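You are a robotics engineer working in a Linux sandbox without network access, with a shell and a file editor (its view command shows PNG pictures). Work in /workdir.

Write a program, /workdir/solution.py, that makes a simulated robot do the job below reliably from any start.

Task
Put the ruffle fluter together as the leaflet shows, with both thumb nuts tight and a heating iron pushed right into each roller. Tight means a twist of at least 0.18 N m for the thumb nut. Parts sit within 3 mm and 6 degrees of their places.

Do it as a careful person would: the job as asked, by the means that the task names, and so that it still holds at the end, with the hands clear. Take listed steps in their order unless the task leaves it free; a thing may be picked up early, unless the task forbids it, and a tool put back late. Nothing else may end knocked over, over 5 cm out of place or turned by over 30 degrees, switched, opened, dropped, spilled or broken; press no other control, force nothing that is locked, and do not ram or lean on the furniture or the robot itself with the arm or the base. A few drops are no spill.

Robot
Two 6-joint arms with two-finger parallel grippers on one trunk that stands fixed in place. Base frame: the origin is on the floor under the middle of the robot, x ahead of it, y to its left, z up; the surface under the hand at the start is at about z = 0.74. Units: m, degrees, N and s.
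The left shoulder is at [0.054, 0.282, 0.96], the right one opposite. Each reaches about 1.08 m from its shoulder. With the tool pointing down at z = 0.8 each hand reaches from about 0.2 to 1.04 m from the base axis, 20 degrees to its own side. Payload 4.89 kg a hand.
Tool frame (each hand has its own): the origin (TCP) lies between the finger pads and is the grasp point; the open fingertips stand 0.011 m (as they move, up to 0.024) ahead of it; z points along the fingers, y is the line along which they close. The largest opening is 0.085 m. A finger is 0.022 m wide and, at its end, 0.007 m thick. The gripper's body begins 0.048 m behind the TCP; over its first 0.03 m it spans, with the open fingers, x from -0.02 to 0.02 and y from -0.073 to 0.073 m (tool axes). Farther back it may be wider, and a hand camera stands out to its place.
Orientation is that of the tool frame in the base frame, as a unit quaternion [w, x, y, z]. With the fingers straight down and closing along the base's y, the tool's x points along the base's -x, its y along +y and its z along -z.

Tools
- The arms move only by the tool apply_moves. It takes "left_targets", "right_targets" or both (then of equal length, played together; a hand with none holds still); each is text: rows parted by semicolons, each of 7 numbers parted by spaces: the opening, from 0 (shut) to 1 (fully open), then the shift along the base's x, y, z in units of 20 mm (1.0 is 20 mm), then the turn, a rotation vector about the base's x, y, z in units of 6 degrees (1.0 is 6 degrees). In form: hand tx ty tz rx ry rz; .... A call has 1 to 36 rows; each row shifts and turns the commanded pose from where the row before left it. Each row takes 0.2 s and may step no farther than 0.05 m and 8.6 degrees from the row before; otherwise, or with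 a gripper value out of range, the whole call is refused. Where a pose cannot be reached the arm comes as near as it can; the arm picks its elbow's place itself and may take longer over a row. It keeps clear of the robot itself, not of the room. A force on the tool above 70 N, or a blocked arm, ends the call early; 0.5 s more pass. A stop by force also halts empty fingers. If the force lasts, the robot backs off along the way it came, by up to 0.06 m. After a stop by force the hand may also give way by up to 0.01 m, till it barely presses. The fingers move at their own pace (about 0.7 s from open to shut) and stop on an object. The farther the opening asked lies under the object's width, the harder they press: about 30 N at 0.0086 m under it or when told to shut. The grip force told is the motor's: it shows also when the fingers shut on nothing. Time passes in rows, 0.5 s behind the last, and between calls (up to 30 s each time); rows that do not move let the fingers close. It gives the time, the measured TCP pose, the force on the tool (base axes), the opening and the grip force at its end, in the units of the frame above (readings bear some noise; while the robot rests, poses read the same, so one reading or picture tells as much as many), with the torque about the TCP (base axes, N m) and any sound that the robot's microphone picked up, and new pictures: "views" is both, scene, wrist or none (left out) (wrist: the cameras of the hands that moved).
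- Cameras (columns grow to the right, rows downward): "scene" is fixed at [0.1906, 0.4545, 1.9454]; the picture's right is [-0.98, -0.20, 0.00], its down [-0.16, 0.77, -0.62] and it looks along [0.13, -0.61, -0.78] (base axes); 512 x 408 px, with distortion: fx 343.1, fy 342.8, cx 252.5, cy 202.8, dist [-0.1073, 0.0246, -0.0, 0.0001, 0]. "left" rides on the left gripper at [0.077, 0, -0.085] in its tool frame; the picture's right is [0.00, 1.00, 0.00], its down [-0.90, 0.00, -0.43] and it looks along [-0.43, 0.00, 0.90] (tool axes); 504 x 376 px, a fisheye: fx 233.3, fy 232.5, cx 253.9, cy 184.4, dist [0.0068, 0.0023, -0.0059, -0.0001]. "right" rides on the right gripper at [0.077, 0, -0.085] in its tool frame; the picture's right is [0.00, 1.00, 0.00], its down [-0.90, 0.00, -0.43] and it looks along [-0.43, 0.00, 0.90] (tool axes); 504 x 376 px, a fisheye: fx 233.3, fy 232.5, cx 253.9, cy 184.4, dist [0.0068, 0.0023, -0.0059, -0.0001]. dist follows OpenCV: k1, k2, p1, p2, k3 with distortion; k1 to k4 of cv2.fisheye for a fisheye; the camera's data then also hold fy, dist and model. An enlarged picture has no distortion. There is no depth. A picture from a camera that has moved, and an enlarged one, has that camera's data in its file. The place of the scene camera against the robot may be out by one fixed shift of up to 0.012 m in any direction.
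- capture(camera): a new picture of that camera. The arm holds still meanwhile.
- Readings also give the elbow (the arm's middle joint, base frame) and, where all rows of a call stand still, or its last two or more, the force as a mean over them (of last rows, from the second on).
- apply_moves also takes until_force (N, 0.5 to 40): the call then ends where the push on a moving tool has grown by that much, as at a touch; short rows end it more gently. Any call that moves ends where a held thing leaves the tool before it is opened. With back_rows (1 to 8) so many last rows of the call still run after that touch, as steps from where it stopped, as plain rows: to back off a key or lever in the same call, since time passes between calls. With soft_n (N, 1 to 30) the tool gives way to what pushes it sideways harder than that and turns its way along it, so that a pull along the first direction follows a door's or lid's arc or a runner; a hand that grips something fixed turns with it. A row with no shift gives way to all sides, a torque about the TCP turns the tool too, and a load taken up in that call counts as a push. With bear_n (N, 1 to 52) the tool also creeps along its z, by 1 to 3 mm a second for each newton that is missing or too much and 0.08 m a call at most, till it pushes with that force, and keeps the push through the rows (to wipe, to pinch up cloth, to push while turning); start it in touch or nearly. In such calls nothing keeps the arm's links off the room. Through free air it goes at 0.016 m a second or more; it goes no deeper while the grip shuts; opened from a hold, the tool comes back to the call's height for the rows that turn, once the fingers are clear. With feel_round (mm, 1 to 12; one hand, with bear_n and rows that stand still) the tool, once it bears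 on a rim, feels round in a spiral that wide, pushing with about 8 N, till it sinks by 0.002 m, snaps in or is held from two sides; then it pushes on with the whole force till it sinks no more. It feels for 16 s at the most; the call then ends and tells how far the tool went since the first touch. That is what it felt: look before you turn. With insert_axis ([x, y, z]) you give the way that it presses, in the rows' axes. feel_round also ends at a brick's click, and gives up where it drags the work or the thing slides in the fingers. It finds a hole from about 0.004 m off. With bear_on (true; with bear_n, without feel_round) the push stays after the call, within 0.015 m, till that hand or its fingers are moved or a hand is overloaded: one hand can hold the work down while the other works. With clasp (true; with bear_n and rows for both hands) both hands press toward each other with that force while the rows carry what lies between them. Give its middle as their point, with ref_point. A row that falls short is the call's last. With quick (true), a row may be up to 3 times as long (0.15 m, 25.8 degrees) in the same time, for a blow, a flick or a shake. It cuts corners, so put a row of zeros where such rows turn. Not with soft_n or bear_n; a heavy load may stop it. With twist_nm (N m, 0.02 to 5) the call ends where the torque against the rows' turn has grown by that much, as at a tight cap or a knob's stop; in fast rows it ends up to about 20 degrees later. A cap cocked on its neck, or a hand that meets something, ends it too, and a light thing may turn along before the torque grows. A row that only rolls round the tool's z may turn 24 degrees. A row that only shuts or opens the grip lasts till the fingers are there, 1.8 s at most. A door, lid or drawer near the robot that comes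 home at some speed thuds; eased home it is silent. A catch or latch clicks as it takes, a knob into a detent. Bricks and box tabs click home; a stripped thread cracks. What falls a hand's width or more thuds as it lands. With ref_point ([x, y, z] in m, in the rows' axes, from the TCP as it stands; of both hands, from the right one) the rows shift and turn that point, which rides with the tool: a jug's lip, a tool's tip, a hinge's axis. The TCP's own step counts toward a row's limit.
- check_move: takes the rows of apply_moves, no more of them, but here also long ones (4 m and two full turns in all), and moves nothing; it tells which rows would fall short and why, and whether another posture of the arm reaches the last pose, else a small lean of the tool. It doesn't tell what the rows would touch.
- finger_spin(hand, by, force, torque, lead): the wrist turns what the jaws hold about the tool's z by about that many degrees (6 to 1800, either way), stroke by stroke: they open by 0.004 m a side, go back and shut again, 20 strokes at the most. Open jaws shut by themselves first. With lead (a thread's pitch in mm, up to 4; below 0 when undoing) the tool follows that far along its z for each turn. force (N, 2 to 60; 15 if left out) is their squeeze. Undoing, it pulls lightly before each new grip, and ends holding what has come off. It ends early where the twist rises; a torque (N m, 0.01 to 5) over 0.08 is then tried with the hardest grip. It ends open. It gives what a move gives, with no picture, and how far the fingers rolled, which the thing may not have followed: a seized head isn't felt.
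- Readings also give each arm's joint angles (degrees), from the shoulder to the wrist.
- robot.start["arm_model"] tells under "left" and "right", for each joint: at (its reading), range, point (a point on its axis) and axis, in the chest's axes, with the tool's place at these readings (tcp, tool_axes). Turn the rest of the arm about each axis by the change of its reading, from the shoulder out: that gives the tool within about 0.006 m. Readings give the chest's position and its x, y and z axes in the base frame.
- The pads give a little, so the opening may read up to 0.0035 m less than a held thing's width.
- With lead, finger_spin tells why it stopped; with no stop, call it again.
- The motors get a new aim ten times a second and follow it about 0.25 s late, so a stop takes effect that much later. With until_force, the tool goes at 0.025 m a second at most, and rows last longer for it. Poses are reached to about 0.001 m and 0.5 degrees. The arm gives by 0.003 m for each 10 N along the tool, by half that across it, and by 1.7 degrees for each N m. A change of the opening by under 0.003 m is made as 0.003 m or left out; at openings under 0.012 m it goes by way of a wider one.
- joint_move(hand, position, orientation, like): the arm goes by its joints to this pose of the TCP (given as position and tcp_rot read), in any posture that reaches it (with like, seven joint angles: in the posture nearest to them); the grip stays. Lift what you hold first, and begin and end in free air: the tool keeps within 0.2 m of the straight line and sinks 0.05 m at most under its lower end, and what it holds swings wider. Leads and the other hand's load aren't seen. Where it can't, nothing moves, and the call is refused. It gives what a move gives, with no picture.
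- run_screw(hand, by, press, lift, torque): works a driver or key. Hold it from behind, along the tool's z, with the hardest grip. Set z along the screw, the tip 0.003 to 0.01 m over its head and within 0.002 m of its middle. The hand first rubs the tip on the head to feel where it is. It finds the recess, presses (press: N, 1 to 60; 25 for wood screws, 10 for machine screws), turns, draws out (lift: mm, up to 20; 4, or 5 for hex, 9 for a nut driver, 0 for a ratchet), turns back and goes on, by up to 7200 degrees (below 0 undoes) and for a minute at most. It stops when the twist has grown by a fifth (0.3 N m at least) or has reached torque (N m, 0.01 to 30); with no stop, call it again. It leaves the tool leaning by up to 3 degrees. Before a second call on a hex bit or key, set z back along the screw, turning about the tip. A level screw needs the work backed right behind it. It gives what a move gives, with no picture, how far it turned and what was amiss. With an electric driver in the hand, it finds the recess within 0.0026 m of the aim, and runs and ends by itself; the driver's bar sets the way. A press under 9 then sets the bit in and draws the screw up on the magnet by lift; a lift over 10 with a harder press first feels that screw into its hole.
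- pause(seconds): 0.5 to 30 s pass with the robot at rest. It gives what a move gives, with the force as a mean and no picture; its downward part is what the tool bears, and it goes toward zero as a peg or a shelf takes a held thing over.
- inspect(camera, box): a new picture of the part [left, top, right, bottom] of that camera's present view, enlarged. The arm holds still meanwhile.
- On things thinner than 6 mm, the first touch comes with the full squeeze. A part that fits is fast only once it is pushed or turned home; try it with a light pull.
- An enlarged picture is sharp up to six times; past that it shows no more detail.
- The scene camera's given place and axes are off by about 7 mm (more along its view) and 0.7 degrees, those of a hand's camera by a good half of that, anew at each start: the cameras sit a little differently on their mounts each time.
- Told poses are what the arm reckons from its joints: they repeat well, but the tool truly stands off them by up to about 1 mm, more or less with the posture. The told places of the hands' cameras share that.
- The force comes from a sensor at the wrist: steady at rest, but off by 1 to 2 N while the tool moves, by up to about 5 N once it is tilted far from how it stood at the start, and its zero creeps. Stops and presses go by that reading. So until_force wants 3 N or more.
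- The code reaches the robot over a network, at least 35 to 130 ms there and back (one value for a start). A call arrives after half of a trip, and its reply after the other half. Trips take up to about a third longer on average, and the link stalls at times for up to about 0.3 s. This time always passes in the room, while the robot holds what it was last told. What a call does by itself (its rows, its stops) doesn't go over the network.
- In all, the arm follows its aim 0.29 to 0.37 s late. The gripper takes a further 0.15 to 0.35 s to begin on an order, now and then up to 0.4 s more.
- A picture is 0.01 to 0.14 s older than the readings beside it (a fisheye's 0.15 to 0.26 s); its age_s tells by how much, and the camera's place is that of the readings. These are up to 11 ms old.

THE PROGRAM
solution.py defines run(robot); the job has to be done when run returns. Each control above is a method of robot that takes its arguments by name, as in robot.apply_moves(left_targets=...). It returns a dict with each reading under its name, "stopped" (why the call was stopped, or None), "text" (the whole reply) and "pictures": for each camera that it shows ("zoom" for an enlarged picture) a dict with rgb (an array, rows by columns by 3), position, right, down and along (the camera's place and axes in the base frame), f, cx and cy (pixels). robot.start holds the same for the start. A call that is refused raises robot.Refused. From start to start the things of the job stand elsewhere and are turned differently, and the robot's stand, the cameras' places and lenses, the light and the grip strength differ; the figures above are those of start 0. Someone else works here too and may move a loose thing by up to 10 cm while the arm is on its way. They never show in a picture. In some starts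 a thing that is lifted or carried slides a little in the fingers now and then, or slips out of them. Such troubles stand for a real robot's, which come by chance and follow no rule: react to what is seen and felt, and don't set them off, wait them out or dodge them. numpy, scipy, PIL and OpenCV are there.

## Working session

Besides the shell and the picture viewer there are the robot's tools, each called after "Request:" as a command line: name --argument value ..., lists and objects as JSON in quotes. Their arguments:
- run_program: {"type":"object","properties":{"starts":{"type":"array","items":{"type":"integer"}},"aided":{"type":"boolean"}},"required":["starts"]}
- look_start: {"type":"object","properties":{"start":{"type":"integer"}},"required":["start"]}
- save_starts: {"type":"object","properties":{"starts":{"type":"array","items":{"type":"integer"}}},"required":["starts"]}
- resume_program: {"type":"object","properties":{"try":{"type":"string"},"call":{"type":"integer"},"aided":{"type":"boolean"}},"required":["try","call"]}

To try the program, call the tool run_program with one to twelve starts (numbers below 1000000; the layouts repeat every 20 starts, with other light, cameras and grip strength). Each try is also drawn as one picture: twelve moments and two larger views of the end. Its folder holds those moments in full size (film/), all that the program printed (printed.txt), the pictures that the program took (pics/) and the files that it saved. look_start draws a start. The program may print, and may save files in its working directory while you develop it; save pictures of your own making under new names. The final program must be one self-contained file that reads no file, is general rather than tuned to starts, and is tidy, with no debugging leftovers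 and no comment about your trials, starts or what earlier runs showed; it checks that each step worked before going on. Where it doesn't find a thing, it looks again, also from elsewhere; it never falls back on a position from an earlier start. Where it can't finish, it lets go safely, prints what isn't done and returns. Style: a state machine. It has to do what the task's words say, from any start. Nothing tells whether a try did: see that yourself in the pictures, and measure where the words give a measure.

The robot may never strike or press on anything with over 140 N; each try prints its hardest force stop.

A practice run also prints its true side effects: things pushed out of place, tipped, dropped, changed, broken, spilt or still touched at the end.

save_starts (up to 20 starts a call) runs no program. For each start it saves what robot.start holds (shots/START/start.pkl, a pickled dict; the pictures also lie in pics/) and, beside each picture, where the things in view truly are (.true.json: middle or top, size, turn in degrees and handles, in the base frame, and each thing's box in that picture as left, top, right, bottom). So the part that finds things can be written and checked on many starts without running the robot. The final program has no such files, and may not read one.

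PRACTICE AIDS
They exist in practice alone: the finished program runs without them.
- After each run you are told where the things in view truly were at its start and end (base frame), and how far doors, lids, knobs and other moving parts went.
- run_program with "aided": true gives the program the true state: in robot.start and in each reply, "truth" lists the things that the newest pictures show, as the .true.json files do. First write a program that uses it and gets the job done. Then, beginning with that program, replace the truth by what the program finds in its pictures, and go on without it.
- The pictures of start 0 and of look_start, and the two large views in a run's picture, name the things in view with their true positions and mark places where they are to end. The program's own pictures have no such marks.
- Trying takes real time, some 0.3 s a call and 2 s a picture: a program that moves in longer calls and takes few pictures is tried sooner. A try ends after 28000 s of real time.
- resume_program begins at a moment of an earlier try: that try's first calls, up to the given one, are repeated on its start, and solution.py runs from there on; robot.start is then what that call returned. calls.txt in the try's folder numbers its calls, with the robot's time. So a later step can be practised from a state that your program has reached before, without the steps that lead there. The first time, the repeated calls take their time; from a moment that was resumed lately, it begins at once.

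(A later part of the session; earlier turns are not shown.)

View /workdir/v/t0.png

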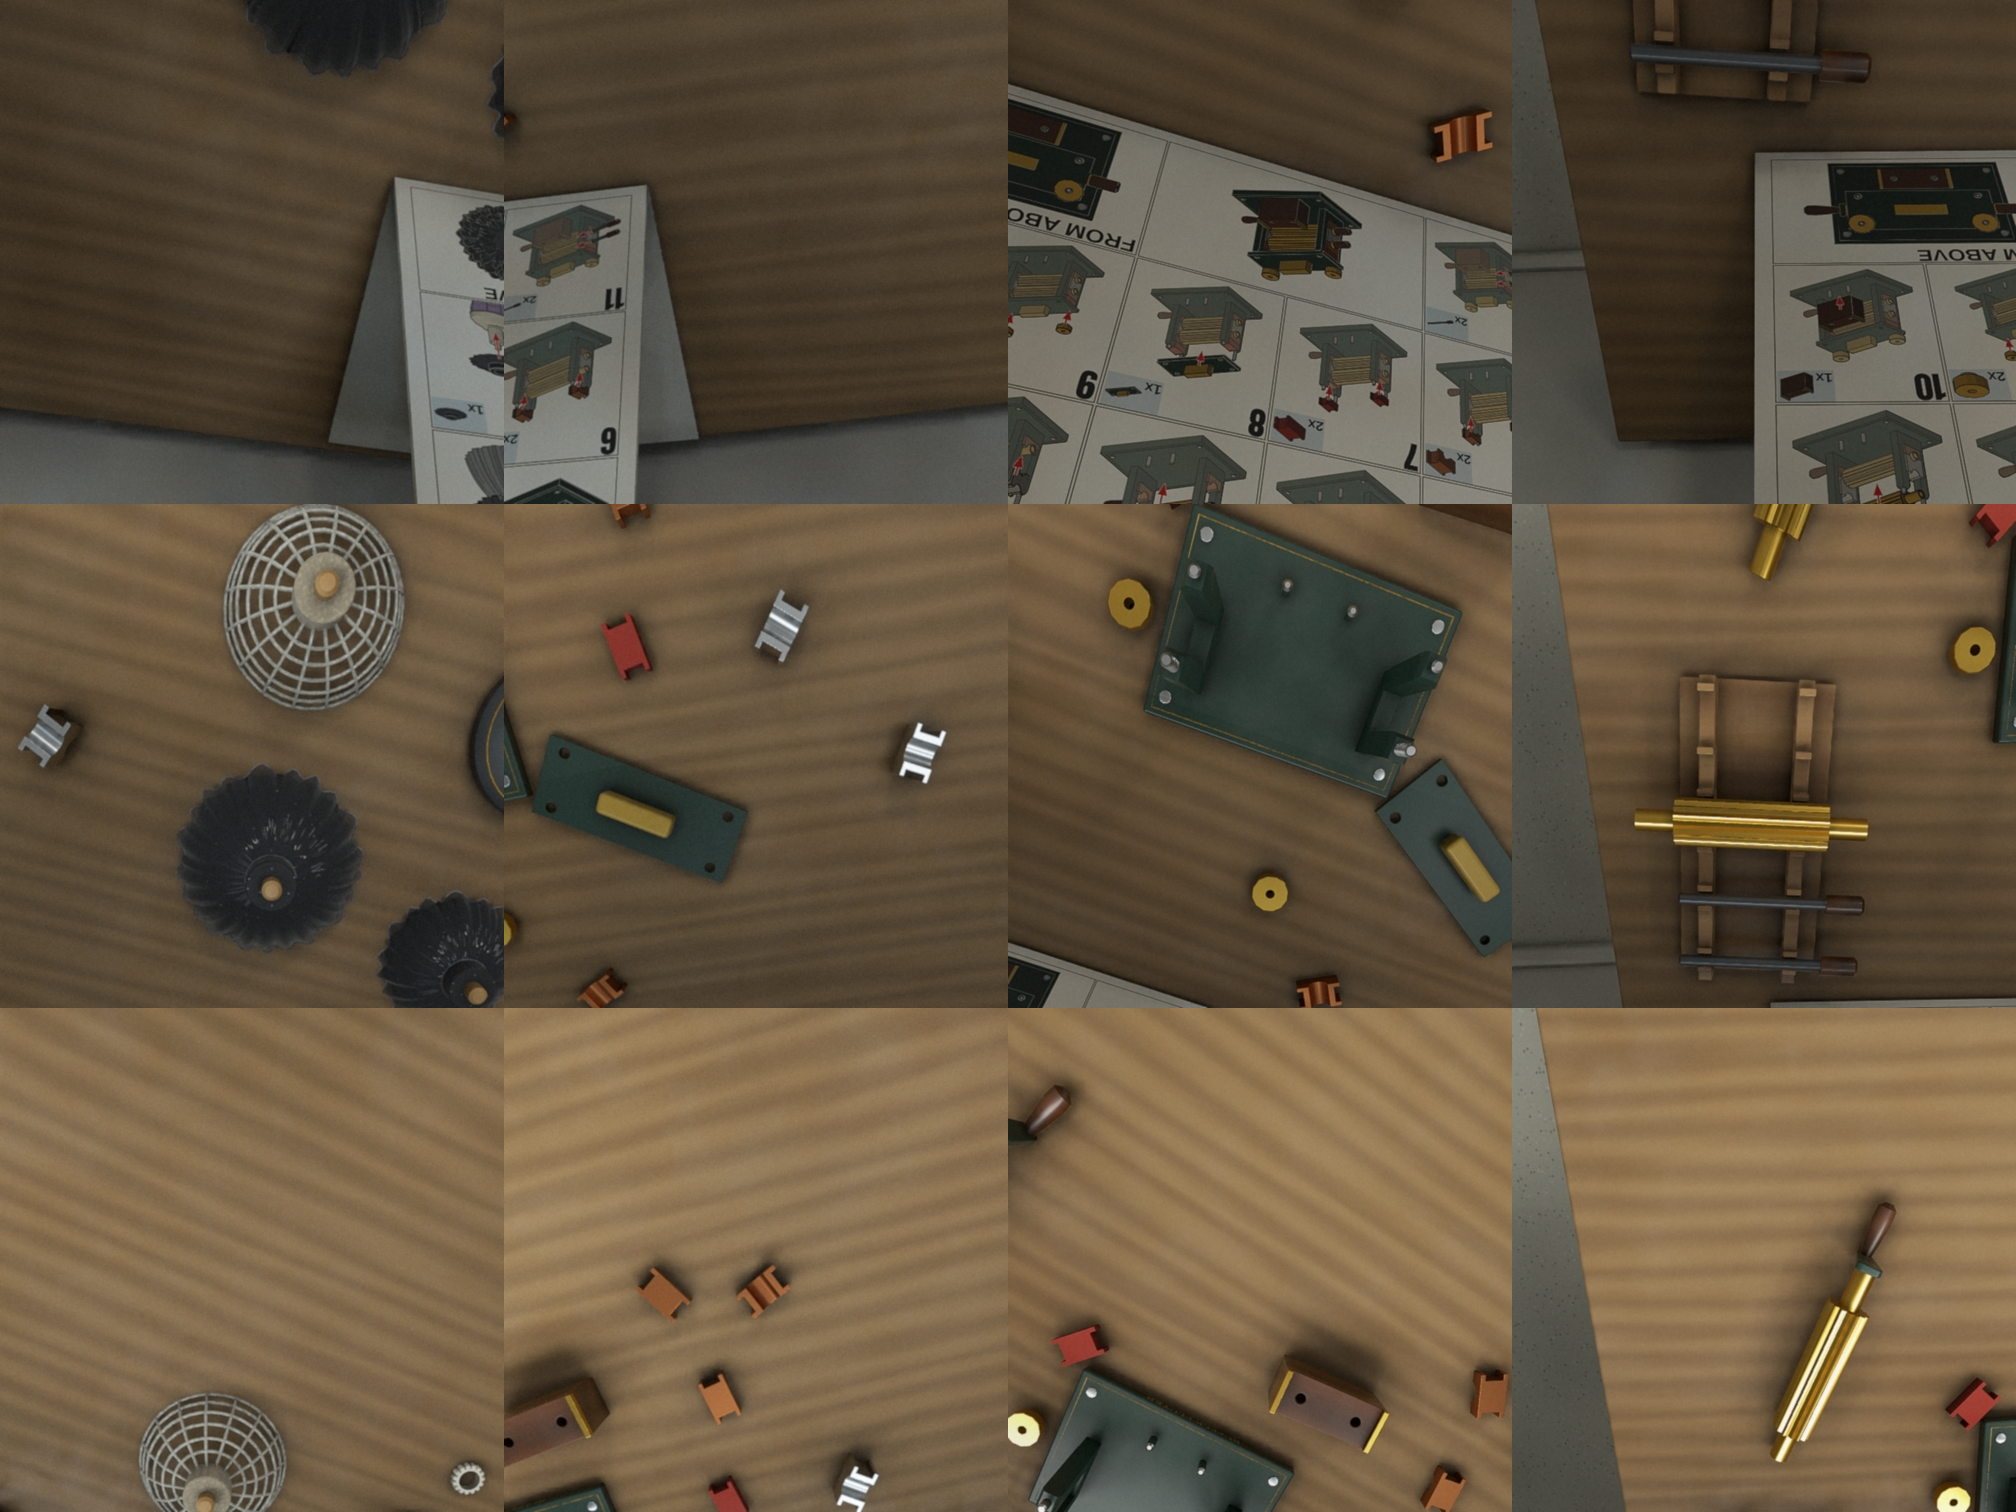

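Request:
run_program --starts '[2,3,4,5,6,7,8,9,10]'

```text
start 2: the program ran to its end; ended at 48 s after 39 calls; force stops 0; side effects: none; picture: runs/012_start2/film.png
truly, at the start (base frame, m): half bearing middle [0.606, 0.145, 0.748], turned -7.0 degrees; half bearing middle [0.381, 0.096, 0.748], turned -108.0 degrees; double bearing middle [0.768, 0.176, 0.755], turned -148.0 degrees; rubber buffer middle [0.537, 0.323, 0.747], turned -97.0 degrees; half bearing middle [0.525, 0.04, 0.748], turned 87.0 degrees; half bearing middle [0.508, 0.106, 0.748], turned -125.0 degrees; double bearing middle [0.689, 0.061, 0.755], turned 46.0 degrees; rubber buffer middle [0.434, -0.113, 0.747], turned -34.0 degrees; crank roller middle [0.506, -0.275, 0.755], turned 68.0 degrees; plain roller middle [0.691, -0.26, 0.784], turned -95.0 degrees; heating iron middle [0.745, -0.25, 0.774], turned -95.0 degrees; heating iron middle [0.79, -0.253, 0.774], turned -95.0 degrees; fluter yoke middle [0.638, 0.252, 0.753], turned -10.0 degrees; feed block middle [0.778, 0.114, 0.767], turned 172.0 degrees; thumb nut middle [0.734, -0.05, 0.748], turned 48.0 degrees; thumb nut middle [0.679, -0.049, 0.748], turned -88.0 degrees
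truly, at the end (base frame, m): half bearing middle [0.606, 0.145, 0.748], turned -7.0 degrees; half bearing middle [0.381, 0.096, 0.748], turned -108.0 degrees; double bearing middle [0.768, 0.176, 0.755], turned -148.0 degrees; rubber buffer middle [0.537, 0.323, 0.747], turned -97.0 degrees; half bearing middle [0.525, 0.04, 0.748], turned 87.0 degrees; half bearing middle [0.508, 0.106, 0.748], turned -125.0 degrees; double bearing middle [0.689, 0.061, 0.755], turned 46.0 degrees; rubber buffer middle [0.434, -0.113, 0.747], turned -34.0 degrees; crank roller middle [0.506, -0.275, 0.755], turned 68.0 degrees; plain roller middle [0.691, -0.26, 0.784], turned -95.0 degrees; heating iron middle [0.745, -0.25, 0.774], turned -95.0 degrees; heating iron middle [0.79, -0.253, 0.774], turned -95.0 degrees; fluter yoke middle [0.638, 0.252, 0.753], turned -10.0 degrees; feed block middle [0.778, 0.114, 0.767], turned 172.0 degrees; thumb nut middle [0.734, -0.05, 0.748], turned 48.0 degrees; thumb nut middle [0.679, -0.049, 0.748], turned -88.0 degrees

start 3: the program ran to its end; ended at 49 s after 39 calls; force stops 0; side effects: none; picture: runs/012_start3/film.png
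truly, at the start (base frame, m): half bearing middle [0.523, -0.027, 0.748], turned -143.0 degrees; half bearing middle [0.486, 0.072, 0.748], turned -120.0 degrees; double bearing middle [0.748, -0.001, 0.755], turned -154.0 degrees; rubber buffer middle [0.563, -0.088, 0.747], turned -4.0 degrees; half bearing middle [0.575, 0.283, 0.748], turned -121.0 degrees; half bearing middle [0.553, 0.079, 0.748], turned -80.0 degrees; double bearing middle [0.792, 0.012, 0.755], turned 179.0 degrees; rubber buffer middle [0.465, -0.159, 0.747], turned 50.0 degrees; crank roller middle [0.65, -0.273, 0.774], turned -110.0 degrees; plain roller middle [0.713, -0.275, 0.784], turned -110.0 degrees; heating iron middle [0.768, -0.279, 0.774], turned -110.0 degrees; heating iron middle [0.81, -0.294, 0.774], turned -110.0 degrees; fluter yoke middle [0.741, 0.143, 0.753], turned 157.0 degrees; feed block middle [0.804, -0.079, 0.767], turned 170.0 degrees; thumb nut middle [0.824, 0.06, 0.748], turned -13.0 degrees; thumb nut middle [0.839, -0.165, 0.748], turned 62.0 degrees
truly, at the end (base frame, m): half bearing middle [0.523, -0.027, 0.748], turned -143.0 degrees; half bearing middle [0.486, 0.072, 0.748], turned -120.0 degrees; double bearing middle [0.748, -0.001, 0.755], turned -154.0 degrees; rubber buffer middle [0.563, -0.088, 0.747], turned -4.0 degrees; half bearing middle [0.575, 0.283, 0.748], turned -121.0 degrees; half bearing middle [0.553, 0.079, 0.748], turned -80.0 degrees; double bearing middle [0.792, 0.012, 0.755], turned 179.0 degrees; rubber buffer middle [0.465, -0.159, 0.747], turned 50.0 degrees; crank roller middle [0.65, -0.273, 0.774], turned -110.0 degrees; plain roller middle [0.713, -0.275, 0.784], turned -110.0 degrees; heating iron middle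 [0.768, -0.279, 0.774], turned -110.0 degrees; heating iron middle [0.81, -0.294, 0.774], turned -110.0 degrees; fluter yoke middle [0.741, 0.143, 0.753], turned 157.0 degrees; feed block middle [0.804, -0.079, 0.767], turned 170.0 degrees; thumb nut middle [0.824, 0.06, 0.748], turned -13.0 degrees; thumb nut middle [0.839, -0.165, 0.748], turned 62.0 degrees

start 4: the program ran to its end; ended at 47 s after 39 calls; force stops 0; side effects: none; picture: runs/012_start4/film.png
truly, at the start (base frame, m): half bearing middle [0.566, 0.247, 0.748], turned -143.0 degrees; half bearing middle [0.686, 0.236, 0.748], turned -67.0 degrees; double bearing middle [0.694, 0.375, 0.755], turned -13.0 degrees; rubber buffer middle [0.573, 0.365, 0.747], turned 10.0 degrees; half bearing middle [0.654, 0.088, 0.748], turned -27.0 degrees; half bearing middle [0.697, 0.158, 0.748], turned -71.0 degrees; double bearing middle [0.882, 0.362, 0.755], turned -86.0 degrees; rubber buffer middle [0.782, 0.193, 0.747], turned 140.0 degrees; crank roller middle [0.688, -0.122, 0.758], turned -88.0 degrees; plain roller middle [0.842, -0.233, 0.784], turned -94.0 degrees; heating iron middle [0.896, -0.221, 0.774], turned -94.0 degrees; heating iron middle [0.941, -0.224, 0.774], turned -94.0 degrees; fluter yoke middle [0.886, 0.106, 0.753], turned -140.0 degrees; feed block middle [0.808, 0.326, 0.767], turned 153.0 degrees; thumb nut middle [0.799, -0.073, 0.748], turned 64.0 degrees; thumb nut middle [0.751, -0.121, 0.748], turned -5.0 degrees
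truly, at the end (base frame, m): half bearing middle [0.566, 0.247, 0.748], turned -143.0 degrees; half bearing middle [0.686, 0.236, 0.748], turned -67.0 degrees; double bearing middle [0.694, 0.375, 0.755], turned -13.0 degrees; rubber buffer middle [0.573, 0.365, 0.747], turned 10.0 degrees; half bearing middle [0.654, 0.088, 0.748], turned -27.0 degrees; half bearing middle [0.697, 0.158, 0.748], turned -71.0 degrees; double bearing middle [0.882, 0.362, 0.755], turned -86.0 degrees; rubber buffer middle [0.782, 0.193, 0.747], turned 140.0 degrees; crank roller middle [0.688, -0.122, 0.758], turned -88.0 degrees; plain roller middle [0.842, -0.233, 0.784], turned -94.0 degrees; heating iron middle [0.896, -0.221, 0.774], turned -94.0 degrees; heating iron middle [0.941, -0.224, 0.774], turned -94.0 degrees; fluter yoke middle [0.886, 0.106, 0.753], turned -140.0 degrees; feed block middle [0.808, 0.326, 0.767], turned 153.0 degrees; thumb nut middle [0.799, -0.073, 0.748], turned 64.0 degrees; thumb nut middle [0.751, -0.121, 0.748], turned -5.0 degrees

start 5: the program ran to its end; ended at 50 s after 39 calls; force stops 0; side effects: none; picture: runs/012_start5/film.png
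truly, at the start (base frame, m): half bearing middle [0.403, 0.314, 0.748], turned -15.0 degrees; half bearing middle [0.616, 0.113, 0.748], turned -109.0 degrees; double bearing middle [0.393, 0.109, 0.755], turned 73.0 degrees; rubber buffer middle [0.634, 0.281, 0.747], turned 153.0 degrees; half bearing middle [0.465, 0.193, 0.748], turned 141.0 degrees; half bearing middle [0.412, -0.033, 0.748], turned -124.0 degrees; double bearing middle [0.709, 0.268, 0.755], turned -109.0 degrees; rubber buffer middle [0.76, -0.059, 0.747], turned 61.0 degrees; crank roller middle [0.444, -0.249, 0.763], turned -58.0 degrees; plain roller middle [0.574, -0.318, 0.784], turned -90.0 degrees; heating iron middle [0.627, -0.302, 0.774], turned -90.0 degrees; heating iron middle [0.672, -0.302, 0.774], turned -90.0 degrees; fluter yoke middle [0.73, 0.149, 0.753], turned 23.0 degrees; feed block middle [0.703, 0.028, 0.767], turned -29.0 degrees; thumb nut middle [0.692, -0.131, 0.748], turned -20.0 degrees; thumb nut middle [0.612, -0.197, 0.748], turned 126.0 degrees
truly, at the end (base frame, m): half bearing middle [0.403, 0.314, 0.748], turned -15.0 degrees; half bearing middle [0.616, 0.113, 0.748], turned -109.0 degrees; double bearing middle [0.393, 0.109, 0.755], turned 73.0 degrees; rubber buffer middle [0.634, 0.281, 0.747], turned 153.0 degrees; half bearing middle [0.465, 0.193, 0.748], turned 141.0 degrees; half bearing middle [0.412, -0.033, 0.748], turned -124.0 degrees; double bearing middle [0.709, 0.268, 0.755], turned -109.0 degrees; rubber buffer middle [0.76, -0.059, 0.747], turned 61.0 degrees; crank roller middle [0.444, -0.249, 0.763], turned -58.0 degrees; plain roller middle [0.574, -0.318, 0.784], turned -90.0 degrees; heating iron middle [0.627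, -0.302, 0.774], turned -90.0 degrees; heating iron middle [0.672, -0.302, 0.774], turned -90.0 degrees; fluter yoke middle [0.73, 0.149, 0.753], turned 23.0 degrees; feed block middle [0.703, 0.028, 0.767], turned -29.0 degrees; thumb nut middle [0.692, -0.131, 0.748], turned -20.0 degrees; thumb nut middle [0.612, -0.197, 0.748], turned 126.0 degrees

start 6: the program ran to its end; ended at 49 s after 39 calls; force stops 0; side effects: none; picture: runs/012_start6/film.png
truly, at the start (base frame, m): half bearing middle [0.783, 0.03, 0.748], turned 76.0 degrees; half bearing middle [0.551, 0.004, 0.748], turned -57.0 degrees; double bearing middle [0.693, 0.332, 0.755], turned 21.0 degrees; rubber buffer middle [0.822, -0.055, 0.747], turned -125.0 degrees; half bearing middle [0.599, 0.231, 0.748], turned 30.0 degrees; half bearing middle [0.529, 0.052, 0.748], turned -64.0 degrees; double bearing middle [0.504, 0.29, 0.755], turned 88.0 degrees; rubber buffer middle [0.8, 0.077, 0.747], turned -63.0 degrees; crank roller middle [0.479, -0.216, 0.755], turned -112.0 degrees; plain roller middle [0.768, -0.301, 0.784], turned -109.0 degrees; heating iron middle [0.823, -0.304, 0.774], turned -109.0 degrees; heating iron middle [0.866, -0.318, 0.774], turned -109.0 degrees; fluter yoke middle [0.868, 0.268, 0.753], turned 36.0 degrees; feed block middle [0.679, 0.107, 0.767], turned -77.0 degrees; thumb nut middle [0.833, 0.022, 0.748], turned 86.0 degrees; thumb nut middle [0.826, -0.161, 0.748], turned 7.0 degrees
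truly, at the end (base frame, m): half bearing middle [0.783, 0.03, 0.748], turned 76.0 degrees; half bearing middle [0.551, 0.004, 0.748], turned -57.0 degrees; double bearing middle [0.693, 0.332, 0.755], turned 21.0 degrees; rubber buffer middle [0.822, -0.055, 0.747], turned -125.0 degrees; half bearing middle [0.599, 0.231, 0.748], turned 30.0 degrees; half bearing middle [0.529, 0.052, 0.748], turned -64.0 degrees; double bearing middle [0.504, 0.29, 0.755], turned 88.0 degrees; rubber buffer middle [0.8, 0.077, 0.747], turned -63.0 degrees; crank roller middle [0.479, -0.216, 0.755], turned -112.0 degrees; plain roller middle [0.768, -0.301, 0.784], turned -109.0 degrees; heating iron middle [0.823, -0.304, 0.774], turned -109.0 degrees; heating iron middle [0.866, -0.318, 0.774], turned -109.0 degrees; fluter yoke middle [0.868, 0.268, 0.753], turned 36.0 degrees; feed block middle [0.679, 0.107, 0.767], turned -77.0 degrees; thumb nut middle [0.833, 0.022, 0.748], turned 86.0 degrees; thumb nut middle [0.826, -0.161, 0.748], turned 7.0 degrees

start 7: the program ran to its end; ended at 52 s after 39 calls; force stops 0; side effects: none; picture: runs/012_start7/film.png
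truly, at the start (base frame, m): half bearing middle [0.513, -0.08, 0.748], turned -48.0 degrees; half bearing middle [0.463, -0.03, 0.748], turned -88.0 degrees; double bearing middle [0.638, 0.142, 0.755], turned -119.0 degrees; rubber buffer middle [0.562, 0.179, 0.747], turned 59.0 degrees; half bearing middle [0.799, -0.061, 0.748], turned 62.0 degrees; half bearing middle [0.646, 0.051, 0.748], turned -59.0 degrees; double bearing middle [0.846, 0.048, 0.755], turned 62.0 degrees; rubber buffer middle [0.744, -0.225, 0.747], turned -52.0 degrees; crank roller middle [0.528, -0.322, 0.755], turned 123.0 degrees; plain roller middle [0.741, -0.375, 0.784], turned -77.0 degrees; heating iron middle [0.789, -0.348, 0.774], turned -77.0 degrees; heating iron middle [0.833, -0.338, 0.774], turned -77.0 degrees; fluter yoke middle [0.806, 0.153, 0.753], turned 103.0 degrees; feed block middle [0.498, -0.135, 0.767], turned -171.0 degrees; thumb nut middle [0.764, -0.175, 0.748], turned 174.0 degrees; thumb nut middle [0.733, -0.129, 0.748], turned -109.0 degrees
truly, at the end (base frame, m): half bearing middle [0.513, -0.08, 0.748], turned -48.0 degrees; half bearing middle [0.463, -0.03, 0.748], turned -88.0 degrees; double bearing middle [0.638, 0.142, 0.755], turned -119.0 degrees; rubber buffer middle [0.562, 0.179, 0.747], turned 59.0 degrees; half bearing middle [0.799, -0.061, 0.748], turned 62.0 degrees; half bearing middle [0.646, 0.051, 0.748], turned -59.0 degrees; double bearing middle [0.846, 0.048, 0.755], turned 62.0 degrees; rubber buffer middle [0.744, -0.225, 0.747], turned -52.0 degrees; crank roller middle [0.528, -0.322, 0.755], turned 123.0 degrees; plain roller middle [0.741, -0.375, 0.784], turned -77.0 degrees; heating iron middle [0.789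, -0.348, 0.774], turned -77.0 degrees; heating iron middle [0.833, -0.338, 0.774], turned -77.0 degrees; fluter yoke middle [0.806, 0.153, 0.753], turned 103.0 degrees; feed block middle [0.498, -0.135, 0.767], turned -171.0 degrees; thumb nut middle [0.764, -0.175, 0.748], turned 174.0 degrees; thumb nut middle [0.733, -0.129, 0.748], turned -109.0 degrees

start 8: the program ran to its end; ended at 46 s after 39 calls; force stops 0; side effects: none; picture: runs/012_start8/film.png
truly, at the start (base frame, m): half bearing middle [0.727, 0.143, 0.748], turned 121.0 degrees; half bearing middle [0.645, 0.22, 0.748], turned -97.0 degrees; double bearing middle [0.578, 0.011, 0.755], turned 17.0 degrees; rubber buffer middle [0.999, 0.3, 0.747], turned -43.0 degrees; half bearing middle [0.698, 0.271, 0.748], turned 18.0 degrees; half bearing middle [0.546, 0.114, 0.748], turned -81.0 degrees; double bearing middle [0.723, 0.4, 0.755], turned 175.0 degrees; rubber buffer middle [0.832, 0.14, 0.747], turned -17.0 degrees; crank roller middle [0.602, -0.16, 0.755], turned 80.0 degrees; plain roller middle [0.842, -0.177, 0.784], turned -105.0 degrees; heating iron middle [0.897, -0.177, 0.774], turned -105.0 degrees; heating iron middle [0.941, -0.189, 0.774], turned -105.0 degrees; fluter yoke middle [0.918, 0.19, 0.753], turned 78.0 degrees; feed block middle [0.842, 0.048, 0.767], turned 125.0 degrees; thumb nut middle [0.9, -0.031, 0.748], turned 4.0 degrees; thumb nut middle [0.825, -0.06, 0.748], turned 46.0 degrees
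truly, at the end (base frame, m): half bearing middle [0.727, 0.143, 0.748], turned 121.0 degrees; half bearing middle [0.645, 0.22, 0.748], turned -97.0 degrees; double bearing middle [0.578, 0.011, 0.755], turned 17.0 degrees; rubber buffer middle [0.999, 0.3, 0.747], turned -43.0 degrees; half bearing middle [0.698, 0.271, 0.748], turned 18.0 degrees; half bearing middle [0.546, 0.114, 0.748], turned -81.0 degrees; double bearing middle [0.723, 0.4, 0.755], turned 175.0 degrees; rubber buffer middle [0.832, 0.14, 0.747], turned -17.0 degrees; crank roller middle [0.602, -0.16, 0.755], turned 80.0 degrees; plain roller middle [0.842, -0.177, 0.784], turned -105.0 degrees; heating iron middle [0.897, -0.177, 0.774], turned -105.0 degrees; heating iron middle [0.941, -0.189, 0.774], turned -105.0 degrees; fluter yoke middle [0.918, 0.19, 0.753], turned 78.0 degrees; feed block middle [0.842, 0.048, 0.767], turned 125.0 degrees; thumb nut middle [0.9, -0.031, 0.748], turned 4.0 degrees; thumb nut middle [0.825, -0.06, 0.748], turned 46.0 degrees

start 9: the program ran to its end; ended at 48 s after 39 calls; force stops 0; side effects: none; picture: runs/012_start9/film.png
truly, at the start (base frame, m): half bearing middle [0.602, 0.05, 0.748], turned -64.0 degrees; half bearing middle [0.541, 0.173, 0.748], turned -73.0 degrees; double bearing middle [0.792, 0.086, 0.755], turned 50.0 degrees; rubber buffer middle [0.484, 0.399, 0.747], turned -90.0 degrees; half bearing middle [0.838, 0.355, 0.748], turned 44.0 degrees; half bearing middle [0.673, 0.154, 0.748], turned -120.0 degrees; double bearing middle [0.794, 0.406, 0.755], turned -45.0 degrees; rubber buffer middle [0.504, 0.045, 0.747], turned -5.0 degrees; crank roller middle [0.512, -0.132, 0.755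], turned 169.0 degrees; plain roller middle [0.763, -0.206, 0.784], turned -68.0 degrees; heating iron middle [0.806, -0.172, 0.774], turned -68.0 degrees; heating iron middle [0.847, -0.155, 0.774], turned -68.0 degrees; fluter yoke middle [0.804, 0.219, 0.753], turned 164.0 degrees; feed block middle [0.576, -0.023, 0.767], turned -76.0 degrees; thumb nut middle [0.866, 0.108, 0.748], turned -59.0 degrees; thumb nut middle [0.826, 0.005, 0.748], turned -149.0 degrees
truly, at the end (base frame, m): half bearing middle [0.602, 0.05, 0.748], turned -64.0 degrees; half bearing middle [0.541, 0.173, 0.748], turned -73.0 degrees; double bearing middle [0.792, 0.086, 0.755], turned 50.0 degrees; rubber buffer middle [0.484, 0.399, 0.747], turned -90.0 degrees; half bearing middle [0.838, 0.355, 0.748], turned 44.0 degrees; half bearing middle [0.673, 0.154, 0.748], turned -120.0 degrees; double bearing middle [0.794, 0.406, 0.755], turned -45.0 degrees; rubber buffer middle [0.504, 0.045, 0.747], turned -5.0 degrees; crank roller middle [0.512, -0.132, 0.755], turned 169.0 degrees; plain roller middle [0.763, -0.206, 0.784], turned -68.0 degrees; heating iron middle [0.806, -0.172, 0.774], turned -68.0 degrees; heating iron middle [0.847, -0.155, 0.774], turned -68.0 degrees; fluter yoke middle [0.804, 0.219, 0.753], turned 164.0 degrees; feed block middle [0.576, -0.023, 0.767], turned -76.0 degrees; thumb nut middle [0.866, 0.108, 0.748], turned -59.0 degrees; thumb nut middle [0.826, 0.005, 0.748], turned -149.0 degrees

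start 10: the program ran to its end; ended at 48 s after 39 calls; force stops 0; side effects: none; picture: runs/012_start10/film.png
truly, at the start (base frame, m): half bearing middle [0.783, 0.088, 0.748], turned -169.0 degrees; half bearing middle [0.478, 0.179, 0.748], turned -111.0 degrees; double bearing middle [0.413, 0.285, 0.755], turned -51.0 degrees; rubber buffer middle [0.759, 0.388, 0.747], turned 12.0 degrees; half bearing middle [0.517, 0.119, 0.748], turned 86.0 degrees; half bearing middle [0.465, 0.085, 0.748], turned -81.0 degrees; double bearing middle [0.844, 0.223, 0.755], turned -173.0 degrees; rubber buffer middle [0.495, 0.302, 0.747], turned 30.0 degrees; crank roller middle [0.668, -0.099, 0.755], turned 5.0 degrees; plain roller middle [0.643, -0.249, 0.784], turned -87.0 degrees; heating iron middle [0.695, -0.231, 0.774], turned -87.0 degrees; heating iron middle [0.74, -0.229, 0.774], turned -87.0 degrees; fluter yoke middle [0.691, 0.219, 0.753], turned -97.0 degrees; feed block middle [0.796, 0.151, 0.767], turned -165.0 degrees; thumb nut middle [0.728, 0.052, 0.748], turned -45.0 degrees; thumb nut middle [0.804, -0.039, 0.748], turned -19.0 degrees
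truly, at the end (base frame, m): half bearing middle [0.783, 0.088, 0.748], turned -169.0 degrees; half bearing middle [0.478, 0.179, 0.748], turned -111.0 degrees; double bearing middle [0.413, 0.285, 0.755], turned -51.0 degrees; rubber buffer middle [0.759, 0.388, 0.747], turned 12.0 degrees; half bearing middle [0.517, 0.119, 0.748], turned 86.0 degrees; half bearing middle [0.465, 0.085, 0.748], turned -81.0 degrees; double bearing middle [0.844, 0.223, 0.755], turned -173.0 degrees; rubber buffer middle [0.495, 0.302, 0.747], turned 30.0 degrees; crank roller middle [0.668, -0.099, 0.755], turned 5.0 degrees; plain roller middle [0.643, -0.249, 0.784], turned -87.0 degrees; heating iron middle [0.695, -0.231, 0.774], turned -87.0 degrees; heating iron middle [0.74, -0.229, 0.774], turned -87.0 degrees; fluter yoke middle [0.691, 0.219, 0.753], turned -97.0 degrees; feed block middle [0.796, 0.151, 0.767], turned -165.0 degrees; thumb nut middle [0.728, 0.052, 0.748], turned -45.0 degrees; thumb nut middle [0.804, -0.039, 0.748], turned -19.0 degrees
```

Request:
run_program --starts '[11,12,13,14,15,16,17,18,19]'

```text
start 11: the program ran to its end; ended at 48 s after 39 calls; force stops 0; side effects: none; picture: runs/013_start11/film.png
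truly, at the start (base frame, m): half bearing middle [0.698, 0.143, 0.748], turned -180.0 degrees; half bearing middle [0.563, 0.084, 0.748], turned -104.0 degrees; double bearing middle [0.718, 0.205, 0.755], turned -142.0 degrees; rubber buffer middle [0.554, -0.073, 0.747], turned -153.0 degrees; half bearing middle [0.678, 0.261, 0.748], turned 99.0 degrees; half bearing middle [0.632, 0.057, 0.748], turned -113.0 degrees; double bearing middle [0.66, -0.032, 0.755], turned 96.0 degrees; rubber buffer middle [0.795, 0.266, 0.747], turned 69.0 degrees; crank roller middle [0.711, -0.353, 0.755], turned -87.0 degrees; plain roller middle [0.836, -0.313, 0.784], turned -89.0 degrees; heating iron middle [0.889, -0.297, 0.774], turned -89.0 degrees; heating iron middle [0.934, -0.297, 0.774], turned -89.0 degrees; fluter yoke middle [0.849, 0.146, 0.753], turned 36.0 degrees; feed block middle [0.609, -0.268, 0.767], turned 83.0 degrees; thumb nut middle [0.823, -0.132, 0.748], turned -118.0 degrees; thumb nut middle [0.855, -0.187, 0.748], turned -25.0 degrees
truly, at the end (base frame, m): half bearing middle [0.698, 0.143, 0.748], turned -180.0 degrees; half bearing middle [0.563, 0.084, 0.748], turned -104.0 degrees; double bearing middle [0.718, 0.205, 0.755], turned -142.0 degrees; rubber buffer middle [0.554, -0.073, 0.747], turned -153.0 degrees; half bearing middle [0.678, 0.261, 0.748], turned 99.0 degrees; half bearing middle [0.632, 0.057, 0.748], turned -113.0 degrees; double bearing middle [0.66, -0.032, 0.755], turned 96.0 degrees; rubber buffer middle [0.795, 0.266, 0.747], turned 69.0 degrees; crank roller middle [0.711, -0.353, 0.755], turned -87.0 degrees; plain roller middle [0.836, -0.313, 0.784], turned -89.0 degrees; heating iron middle [0.889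, -0.297, 0.774], turned -89.0 degrees; heating iron middle [0.934, -0.297, 0.774], turned -89.0 degrees; fluter yoke middle [0.849, 0.146, 0.753], turned 36.0 degrees; feed block middle [0.609, -0.268, 0.767], turned 83.0 degrees; thumb nut middle [0.823, -0.132, 0.748], turned -118.0 degrees; thumb nut middle [0.855, -0.187, 0.748], turned -25.0 degrees

start 12: the program ran to its end; ended at 47 s after 39 calls; force stops 0; side effects: none; picture: runs/013_start12/film.png
truly, at the start (base frame, m): half bearing middle [0.751, 0.23, 0.748], turned 99.0 degrees; half bearing middle [0.569, 0.245, 0.748], turned -103.0 degrees; double bearing middle [0.783, 0.172, 0.755], turned -178.0 degrees; rubber buffer middle [0.838, 0.125, 0.747], turned -69.0 degrees; half bearing middle [0.559, 0.076, 0.748], turned 52.0 degrees; half bearing middle [0.504, 0.052, 0.748], turned -89.0 degrees; double bearing middle [0.598, 0.389, 0.755], turned 60.0 degrees; rubber buffer middle [0.516, 0.277, 0.747], turned 67.0 degrees; crank roller middle [0.714, -0.211, 0.774], turned -97.0 degrees; plain roller middle [0.776, -0.198, 0.784], turned -97.0 degrees; heating iron middle [0.83, -0.19, 0.774], turned -97.0 degrees; heating iron middle [0.875, -0.195, 0.774], turned -97.0 degrees; fluter yoke middle [0.876, 0.262, 0.753], turned -80.0 degrees; feed block middle [0.786, -0.06, 0.767], turned 115.0 degrees; thumb nut middle [0.847, 0.075, 0.748], turned 38.0 degrees; thumb nut middle [0.848, -0.056, 0.748], turned 136.0 degrees
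truly, at the end (base frame, m): half bearing middle [0.751, 0.23, 0.748], turned 99.0 degrees; half bearing middle [0.569, 0.245, 0.748], turned -103.0 degrees; double bearing middle [0.783, 0.172, 0.755], turned -178.0 degrees; rubber buffer middle [0.838, 0.125, 0.747], turned -69.0 degrees; half bearing middle [0.559, 0.076, 0.748], turned 52.0 degrees; half bearing middle [0.504, 0.052, 0.748], turned -89.0 degrees; double bearing middle [0.598, 0.389, 0.755], turned 60.0 degrees; rubber buffer middle [0.516, 0.277, 0.747], turned 67.0 degrees; crank roller middle [0.714, -0.211, 0.774], turned -97.0 degrees; plain roller middle [0.776, -0.198, 0.784], turned -97.0 degrees; heating iron middle [0.83, -0.19, 0.774], turned -97.0 degrees; heating iron middle [0.875, -0.195, 0.774], turned -97.0 degrees; fluter yoke middle [0.876, 0.262, 0.753], turned -80.0 degrees; feed block middle [0.786, -0.06, 0.767], turned 115.0 degrees; thumb nut middle [0.847, 0.075, 0.748], turned 38.0 degrees; thumb nut middle [0.848, -0.056, 0.748], turned 136.0 degrees

start 13: the program ran to its end; ended at 46 s after 39 calls; force stops 0; side effects: none; picture: runs/013_start13/film.png
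truly, at the start (base frame, m): half bearing middle [0.61, 0.285, 0.748], turned 72.0 degrees; half bearing middle [0.593, 0.027, 0.748], turned -66.0 degrees; double bearing middle [0.832, 0.124, 0.755], turned -46.0 degrees; rubber buffer middle [0.682, 0.217, 0.747], turned -134.0 degrees; half bearing middle [0.746, 0.256, 0.748], turned -124.0 degrees; half bearing middle [0.677, 0.054, 0.748], turned -118.0 degrees; double bearing middle [0.497, 0.064, 0.755], turned 135.0 degrees; rubber buffer middle [0.931, 0.29, 0.747], turned -26.0 degrees; crank roller middle [0.538, -0.174, 0.755], turned -29.0 degrees; plain roller middle [0.837, -0.281, 0.784], turned -95.0 degrees; heating iron middle [0.891, -0.271, 0.774], turned -95.0 degrees; heating iron middle [0.935, -0.275, 0.774], turned -95.0 degrees; fluter yoke middle [0.755, 0.14, 0.753], turned -80.0 degrees; feed block middle [0.88, -0.022, 0.767], turned 172.0 degrees; thumb nut middle [0.831, -0.137, 0.748], turned 145.0 degrees; thumb nut middle [0.902, -0.1, 0.748], turned -2.0 degrees
truly, at the end (base frame, m): half bearing middle [0.61, 0.285, 0.748], turned 72.0 degrees; half bearing middle [0.593, 0.027, 0.748], turned -66.0 degrees; double bearing middle [0.832, 0.124, 0.755], turned -46.0 degrees; rubber buffer middle [0.682, 0.217, 0.747], turned -134.0 degrees; half bearing middle [0.746, 0.256, 0.748], turned -124.0 degrees; half bearing middle [0.677, 0.054, 0.748], turned -118.0 degrees; double bearing middle [0.497, 0.064, 0.755], turned 135.0 degrees; rubber buffer middle [0.931, 0.29, 0.747], turned -26.0 degrees; crank roller middle [0.538, -0.174, 0.755], turned -29.0 degrees; plain roller middle [0.837, -0.281, 0.784], turned -95.0 degrees; heating iron middle [0.891, -0.271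, 0.774], turned -95.0 degrees; heating iron middle [0.935, -0.275, 0.774], turned -95.0 degrees; fluter yoke middle [0.755, 0.14, 0.753], turned -80.0 degrees; feed block middle [0.88, -0.022, 0.767], turned 172.0 degrees; thumb nut middle [0.831, -0.137, 0.748], turned 145.0 degrees; thumb nut middle [0.902, -0.1, 0.748], turned -2.0 degrees

start 14: the program ran to its end; ended at 47 s after 39 calls; force stops 0; side effects: none; picture: runs/013_start14/film.png
truly, at the start (base frame, m): half bearing middle [0.928, 0.235, 0.748], turned -95.0 degrees; half bearing middle [0.691, 0.194, 0.748], turned -79.0 degrees; double bearing middle [0.864, -0.012, 0.755], turned -44.0 degrees; rubber buffer middle [0.486, 0.136, 0.747], turned 18.0 degrees; half bearing middle [0.7, 0.124, 0.748], turned -93.0 degrees; half bearing middle [0.696, 0.039, 0.748], turned -61.0 degrees; double bearing middle [0.763, 0.064, 0.755], turned -97.0 degrees; rubber buffer middle [0.851, -0.175, 0.747], turned -34.0 degrees; crank roller middle [0.628, -0.302, 0.755], turned -137.0 degrees; plain roller middle [0.828, -0.303, 0.784], turned -93.0 degrees; heating iron middle [0.882, -0.291, 0.774], turned -93.0 degrees; heating iron middle [0.927, -0.294, 0.774], turned -93.0 degrees; fluter yoke middle [0.889, 0.128, 0.753], turned -177.0 degrees; feed block middle [0.825, 0.248, 0.767], turned -142.0 degrees; thumb nut middle [0.943, -0.125, 0.748], turned 10.0 degrees; thumb nut middle [0.874, -0.107, 0.748], turned -71.0 degrees
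truly, at the end (base frame, m): half bearing middle [0.928, 0.235, 0.748], turned -95.0 degrees; half bearing middle [0.691, 0.194, 0.748], turned -79.0 degrees; double bearing middle [0.864, -0.012, 0.755], turned -44.0 degrees; rubber buffer middle [0.486, 0.136, 0.747], turned 18.0 degrees; half bearing middle [0.7, 0.124, 0.748], turned -93.0 degrees; half bearing middle [0.696, 0.039, 0.748], turned -61.0 degrees; double bearing middle [0.763, 0.064, 0.755], turned -97.0 degrees; rubber buffer middle [0.851, -0.175, 0.747], turned -34.0 degrees; crank roller middle [0.628, -0.302, 0.755], turned -137.0 degrees; plain roller middle [0.828, -0.303, 0.784], turned -93.0 degrees; heating iron middle [0.882, -0.291, 0.774], turned -93.0 degrees; heating iron middle [0.927, -0.294, 0.774], turned -93.0 degrees; fluter yoke middle [0.889, 0.128, 0.753], turned -177.0 degrees; feed block middle [0.825, 0.248, 0.767], turned -142.0 degrees; thumb nut middle [0.943, -0.125, 0.748], turned 10.0 degrees; thumb nut middle [0.874, -0.107, 0.748], turned -71.0 degrees

start 15: the program ran to its end; ended at 50 s after 39 calls; force stops 0; side effects: none; picture: runs/013_start15/film.png
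truly, at the start (base frame, m): half bearing middle [0.484, 0.014, 0.748], turned -138.0 degrees; half bearing middle [0.59, -0.039, 0.748], turned -83.0 degrees; double bearing middle [0.75, 0.023, 0.755], turned 156.0 degrees; rubber buffer middle [0.595, -0.099, 0.747], turned 138.0 degrees; half bearing middle [0.662, 0.06, 0.748], turned 175.0 degrees; half bearing middle [0.604, 0.0, 0.748], turned -92.0 degrees; double bearing middle [0.681, -0.003, 0.755], turned 112.0 degrees; rubber buffer middle [0.599, 0.159, 0.747], turned 39.0 degrees; crank roller middle [0.499, -0.173, 0.755], turned 99.0 degrees; plain roller middle [0.792, -0.322, 0.784], turned -72.0 degrees; heating iron middle [0.837, -0.291, 0.774], turned -72.0 degrees; heating iron middle [0.88, -0.277, 0.774], turned -72.0 degrees; fluter yoke middle [0.853, 0.128, 0.753], turned -115.0 degrees; feed block middle [0.837, -0.014, 0.767], turned -115.0 degrees; thumb nut middle [0.847, -0.097, 0.748], turned -63.0 degrees; thumb nut middle [0.83, -0.157, 0.748], turned -100.0 degrees
truly, at the end (base frame, m): half bearing middle [0.484, 0.014, 0.748], turned -138.0 degrees; half bearing middle [0.59, -0.039, 0.748], turned -83.0 degrees; double bearing middle [0.75, 0.023, 0.755], turned 156.0 degrees; rubber buffer middle [0.595, -0.099, 0.747], turned 138.0 degrees; half bearing middle [0.662, 0.06, 0.748], turned 175.0 degrees; half bearing middle [0.604, 0.0, 0.748], turned -92.0 degrees; double bearing middle [0.681, -0.003, 0.755], turned 112.0 degrees; rubber buffer middle [0.599, 0.159, 0.747], turned 39.0 degrees; crank roller middle [0.499, -0.173, 0.755], turned 99.0 degrees; plain roller middle [0.792, -0.322, 0.784], turned -72.0 degrees; heating iron middle [0.837, -0.291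, 0.774], turned -72.0 degrees; heating iron middle [0.88, -0.277, 0.774], turned -72.0 degrees; fluter yoke middle [0.853, 0.128, 0.753], turned -115.0 degrees; feed block middle [0.837, -0.014, 0.767], turned -115.0 degrees; thumb nut middle [0.847, -0.097, 0.748], turned -63.0 degrees; thumb nut middle [0.83, -0.157, 0.748], turned -100.0 degrees

start 16: the program ran to its end; ended at 49 s after 39 calls; force stops 0; side effects: none; picture: runs/013_start16/film.png
truly, at the start (base frame, m): half bearing middle [0.681, 0.319, 0.748], turned -9.0 degrees; half bearing middle [0.798, 0.172, 0.748], turned -124.0 degrees; double bearing middle [0.678, 0.265, 0.755], turned 101.0 degrees; rubber buffer middle [0.832, 0.016, 0.747], turned -160.0 degrees; half bearing middle [0.808, 0.09, 0.748], turned 63.0 degrees; half bearing middle [0.67, 0.156, 0.748], turned -86.0 degrees; double bearing middle [0.726, 0.107, 0.755], turned 88.0 degrees; rubber buffer middle [0.788, 0.239, 0.747], turned 99.0 degrees; crank roller middle [0.602, -0.154, 0.755], turned 163.0 degrees; plain roller middle [0.835, -0.277, 0.784], turned -101.0 degrees; heating iron middle [0.89, -0.273, 0.774], turned -101.0 degrees; heating iron middle [0.934, -0.282, 0.774], turned -101.0 degrees; fluter yoke middle [0.871, 0.289, 0.753], turned 75.0 degrees; feed block middle [0.937, 0.07, 0.767], turned 70.0 degrees; thumb nut middle [0.894, -0.132, 0.748], turned -117.0 degrees; thumb nut middle [0.942, -0.037, 0.748], turned -127.0 degrees
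truly, at the end (base frame, m): half bearing middle [0.681, 0.319, 0.748], turned -9.0 degrees; half bearing middle [0.798, 0.172, 0.748], turned -124.0 degrees; double bearing middle [0.678, 0.265, 0.755], turned 101.0 degrees; rubber buffer middle [0.832, 0.016, 0.747], turned -160.0 degrees; half bearing middle [0.808, 0.09, 0.748], turned 63.0 degrees; half bearing middle [0.67, 0.156, 0.748], turned -86.0 degrees; double bearing middle [0.726, 0.107, 0.755], turned 88.0 degrees; rubber buffer middle [0.788, 0.239, 0.747], turned 99.0 degrees; crank roller middle [0.602, -0.154, 0.755], turned 163.0 degrees; plain roller middle [0.835, -0.277, 0.784], turned -101.0 degrees; heating iron middle [0.89, -0.273, 0.774], turned -101.0 degrees; heating iron middle [0.934, -0.282, 0.774], turned -101.0 degrees; fluter yoke middle [0.871, 0.289, 0.753], turned 75.0 degrees; feed block middle [0.937, 0.07, 0.767], turned 70.0 degrees; thumb nut middle [0.894, -0.132, 0.748], turned -117.0 degrees; thumb nut middle [0.942, -0.037, 0.748], turned -127.0 degrees

start 17: the program ran to its end; ended at 47 s after 39 calls; force stops 0; side effects: none; picture: runs/013_start17/film.png
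truly, at the start (base frame, m): half bearing middle [0.649, 0.347, 0.748], turned -16.0 degrees; half bearing middle [0.635, 0.133, 0.748], turned -90.0 degrees; double bearing middle [0.53, 0.065, 0.755], turned 73.0 degrees; rubber buffer middle [0.418, 0.287, 0.747], turned -133.0 degrees; half bearing middle [0.761, 0.068, 0.748], turned -161.0 degrees; half bearing middle [0.653, 0.187, 0.748], turned -67.0 degrees; double bearing middle [0.603, 0.322, 0.755], turned -159.0 degrees; rubber buffer middle [0.651, 0.407, 0.747], turned -62.0 degrees; crank roller middle [0.624, -0.086, 0.761], turned 68.0 degrees; plain roller middle [0.792, -0.207, 0.784], turned -107.0 degrees; heating iron middle [0.847, -0.208, 0.774], turned -107.0 degrees; heating iron middle [0.89, -0.222, 0.774], turned -107.0 degrees; fluter yoke middle [0.77, 0.23, 0.753], turned 115.0 degrees; feed block middle [0.88, 0.195, 0.767], turned -100.0 degrees; thumb nut middle [0.847, -0.067, 0.748], turned 66.0 degrees; thumb nut middle [0.767, -0.06, 0.748], turned 5.0 degrees
truly, at the end (base frame, m): half bearing middle [0.649, 0.347, 0.748], turned -16.0 degrees; half bearing middle [0.635, 0.133, 0.748], turned -90.0 degrees; double bearing middle [0.53, 0.065, 0.755], turned 73.0 degrees; rubber buffer middle [0.418, 0.287, 0.747], turned -133.0 degrees; half bearing middle [0.761, 0.068, 0.748], turned -161.0 degrees; half bearing middle [0.653, 0.187, 0.748], turned -67.0 degrees; double bearing middle [0.603, 0.322, 0.755], turned -159.0 degrees; rubber buffer middle [0.651, 0.407, 0.747], turned -62.0 degrees; crank roller middle [0.624, -0.086, 0.761], turned 68.0 degrees; plain roller middle [0.792, -0.207, 0.784], turned -107.0 degrees; heating iron middle [0.847, -0.208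, 0.774], turned -107.0 degrees; heating iron middle [0.89, -0.222, 0.774], turned -107.0 degrees; fluter yoke middle [0.77, 0.23, 0.753], turned 115.0 degrees; feed block middle [0.88, 0.195, 0.767], turned -100.0 degrees; thumb nut middle [0.847, -0.067, 0.748], turned 66.0 degrees; thumb nut middle [0.767, -0.06, 0.748], turned 5.0 degrees

start 18: the program ran to its end; ended at 50 s after 39 calls; force stops 0; side effects: none; picture: runs/013_start18/film.png
truly, at the start (base frame, m): half bearing middle [0.688, 0.145, 0.748], turned 106.0 degrees; half bearing middle [0.437, 0.299, 0.748], turned -92.0 degrees; double bearing middle [0.693, 0.22, 0.755], turned -115.0 degrees; rubber buffer middle [0.77, 0.475, 0.747], turned 50.0 degrees; half bearing middle [0.641, 0.251, 0.748], turned -59.0 degrees; half bearing middle [0.411, 0.122, 0.748], turned -114.0 degrees; double bearing middle [0.707, 0.098, 0.755], turned -124.0 degrees; rubber buffer middle [0.566, 0.368, 0.747], turned -6.0 degrees; crank roller middle [0.455, -0.107, 0.755], turned 125.0 degrees; plain roller middle [0.69, -0.167, 0.784], turned -86.0 degrees; heating iron middle [0.742, -0.149, 0.774], turned -86.0 degrees; heating iron middle [0.787, -0.146, 0.774], turned -86.0 degrees; fluter yoke middle [0.715, 0.355, 0.753], turned -128.0 degrees; feed block middle [0.761, 0.22, 0.767], turned -94.0 degrees; thumb nut middle [0.772, 0.048, 0.748], turned 145.0 degrees; thumb nut middle [0.668, -0.001, 0.748], turned 49.0 degrees
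truly, at the end (base frame, m): half bearing middle [0.688, 0.145, 0.748], turned 106.0 degrees; half bearing middle [0.437, 0.299, 0.748], turned -92.0 degrees; double bearing middle [0.693, 0.22, 0.755], turned -115.0 degrees; rubber buffer middle [0.77, 0.475, 0.747], turned 50.0 degrees; half bearing middle [0.641, 0.251, 0.748], turned -59.0 degrees; half bearing middle [0.411, 0.122, 0.748], turned -114.0 degrees; double bearing middle [0.707, 0.098, 0.755], turned -124.0 degrees; rubber buffer middle [0.566, 0.368, 0.747], turned -6.0 degrees; crank roller middle [0.455, -0.107, 0.755], turned 125.0 degrees; plain roller middle [0.69, -0.167, 0.784], turned -86.0 degrees; heating iron middle [0.742, -0.149, 0.774], turned -86.0 degrees; heating iron middle [0.787, -0.146, 0.774], turned -86.0 degrees; fluter yoke middle [0.715, 0.355, 0.753], turned -128.0 degrees; feed block middle [0.761, 0.22, 0.767], turned -94.0 degrees; thumb nut middle [0.772, 0.048, 0.748], turned 145.0 degrees; thumb nut middle [0.668, -0.001, 0.748], turned 49.0 degrees

start 19: the program ran to its end; ended at 47 s after 39 calls; force stops 0; side effects: none; picture: runs/013_start19/film.png
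truly, at the start (base frame, m): half bearing middle [0.703, 0.032, 0.748], turned -23.0 degrees; half bearing middle [0.509, 0.108, 0.748], turned -88.0 degrees; double bearing middle [0.427, 0.264, 0.755], turned 1.0 degrees; rubber buffer middle [0.557, 0.127, 0.747], turned 96.0 degrees; half bearing middle [0.543, -0.047, 0.748], turned -101.0 degrees; half bearing middle [0.462, -0.001, 0.748], turned -55.0 degrees; double bearing middle [0.728, -0.068, 0.755], turned 20.0 degrees; rubber buffer middle [0.599, 0.279, 0.747], turned -125.0 degrees; crank roller middle [0.56, -0.269, 0.755], turned -45.0 degrees; plain roller middle [0.741, -0.3, 0.784], turned -92.0 degrees; heating iron middle [0.795, -0.287, 0.774], turned -92.0 degrees; heating iron middle [0.84, -0.289, 0.774], turned -92.0 degrees; fluter yoke middle [0.724, 0.193, 0.753], turned -121.0 degrees; feed block middle [0.851, 0.216, 0.767], turned -145.0 degrees; thumb nut middle [0.832, 0.071, 0.748], turned 24.0 degrees; thumb nut middle [0.838, -0.037, 0.748], turned 38.0 degrees
truly, at the end (base frame, m): half bearing middle [0.703, 0.032, 0.748], turned -23.0 degrees; half bearing middle [0.509, 0.108, 0.748], turned -88.0 degrees; double bearing middle [0.427, 0.264, 0.755], turned 1.0 degrees; rubber buffer middle [0.557, 0.127, 0.747], turned 96.0 degrees; half bearing middle [0.543, -0.047, 0.748], turned -101.0 degrees; half bearing middle [0.462, -0.001, 0.748], turned -55.0 degrees; double bearing middle [0.728, -0.068, 0.755], turned 20.0 degrees; rubber buffer middle [0.599, 0.279, 0.747], turned -125.0 degrees; crank roller middle [0.56, -0.269, 0.755], turned -45.0 degrees; plain roller middle [0.741, -0.3, 0.784], turned -92.0 degrees; heating iron middle [0.795, -0.287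, 0.774], turned -92.0 degrees; heating iron middle [0.84, -0.289, 0.774], turned -92.0 degrees; fluter yoke middle [0.724, 0.193, 0.753], turned -121.0 degrees; feed block middle [0.851, 0.216, 0.767], turned -145.0 degrees; thumb nut middle [0.832, 0.071, 0.748], turned 24.0 degrees; thumb nut middle [0.838, -0.037, 0.748], turned 38.0 degrees
```

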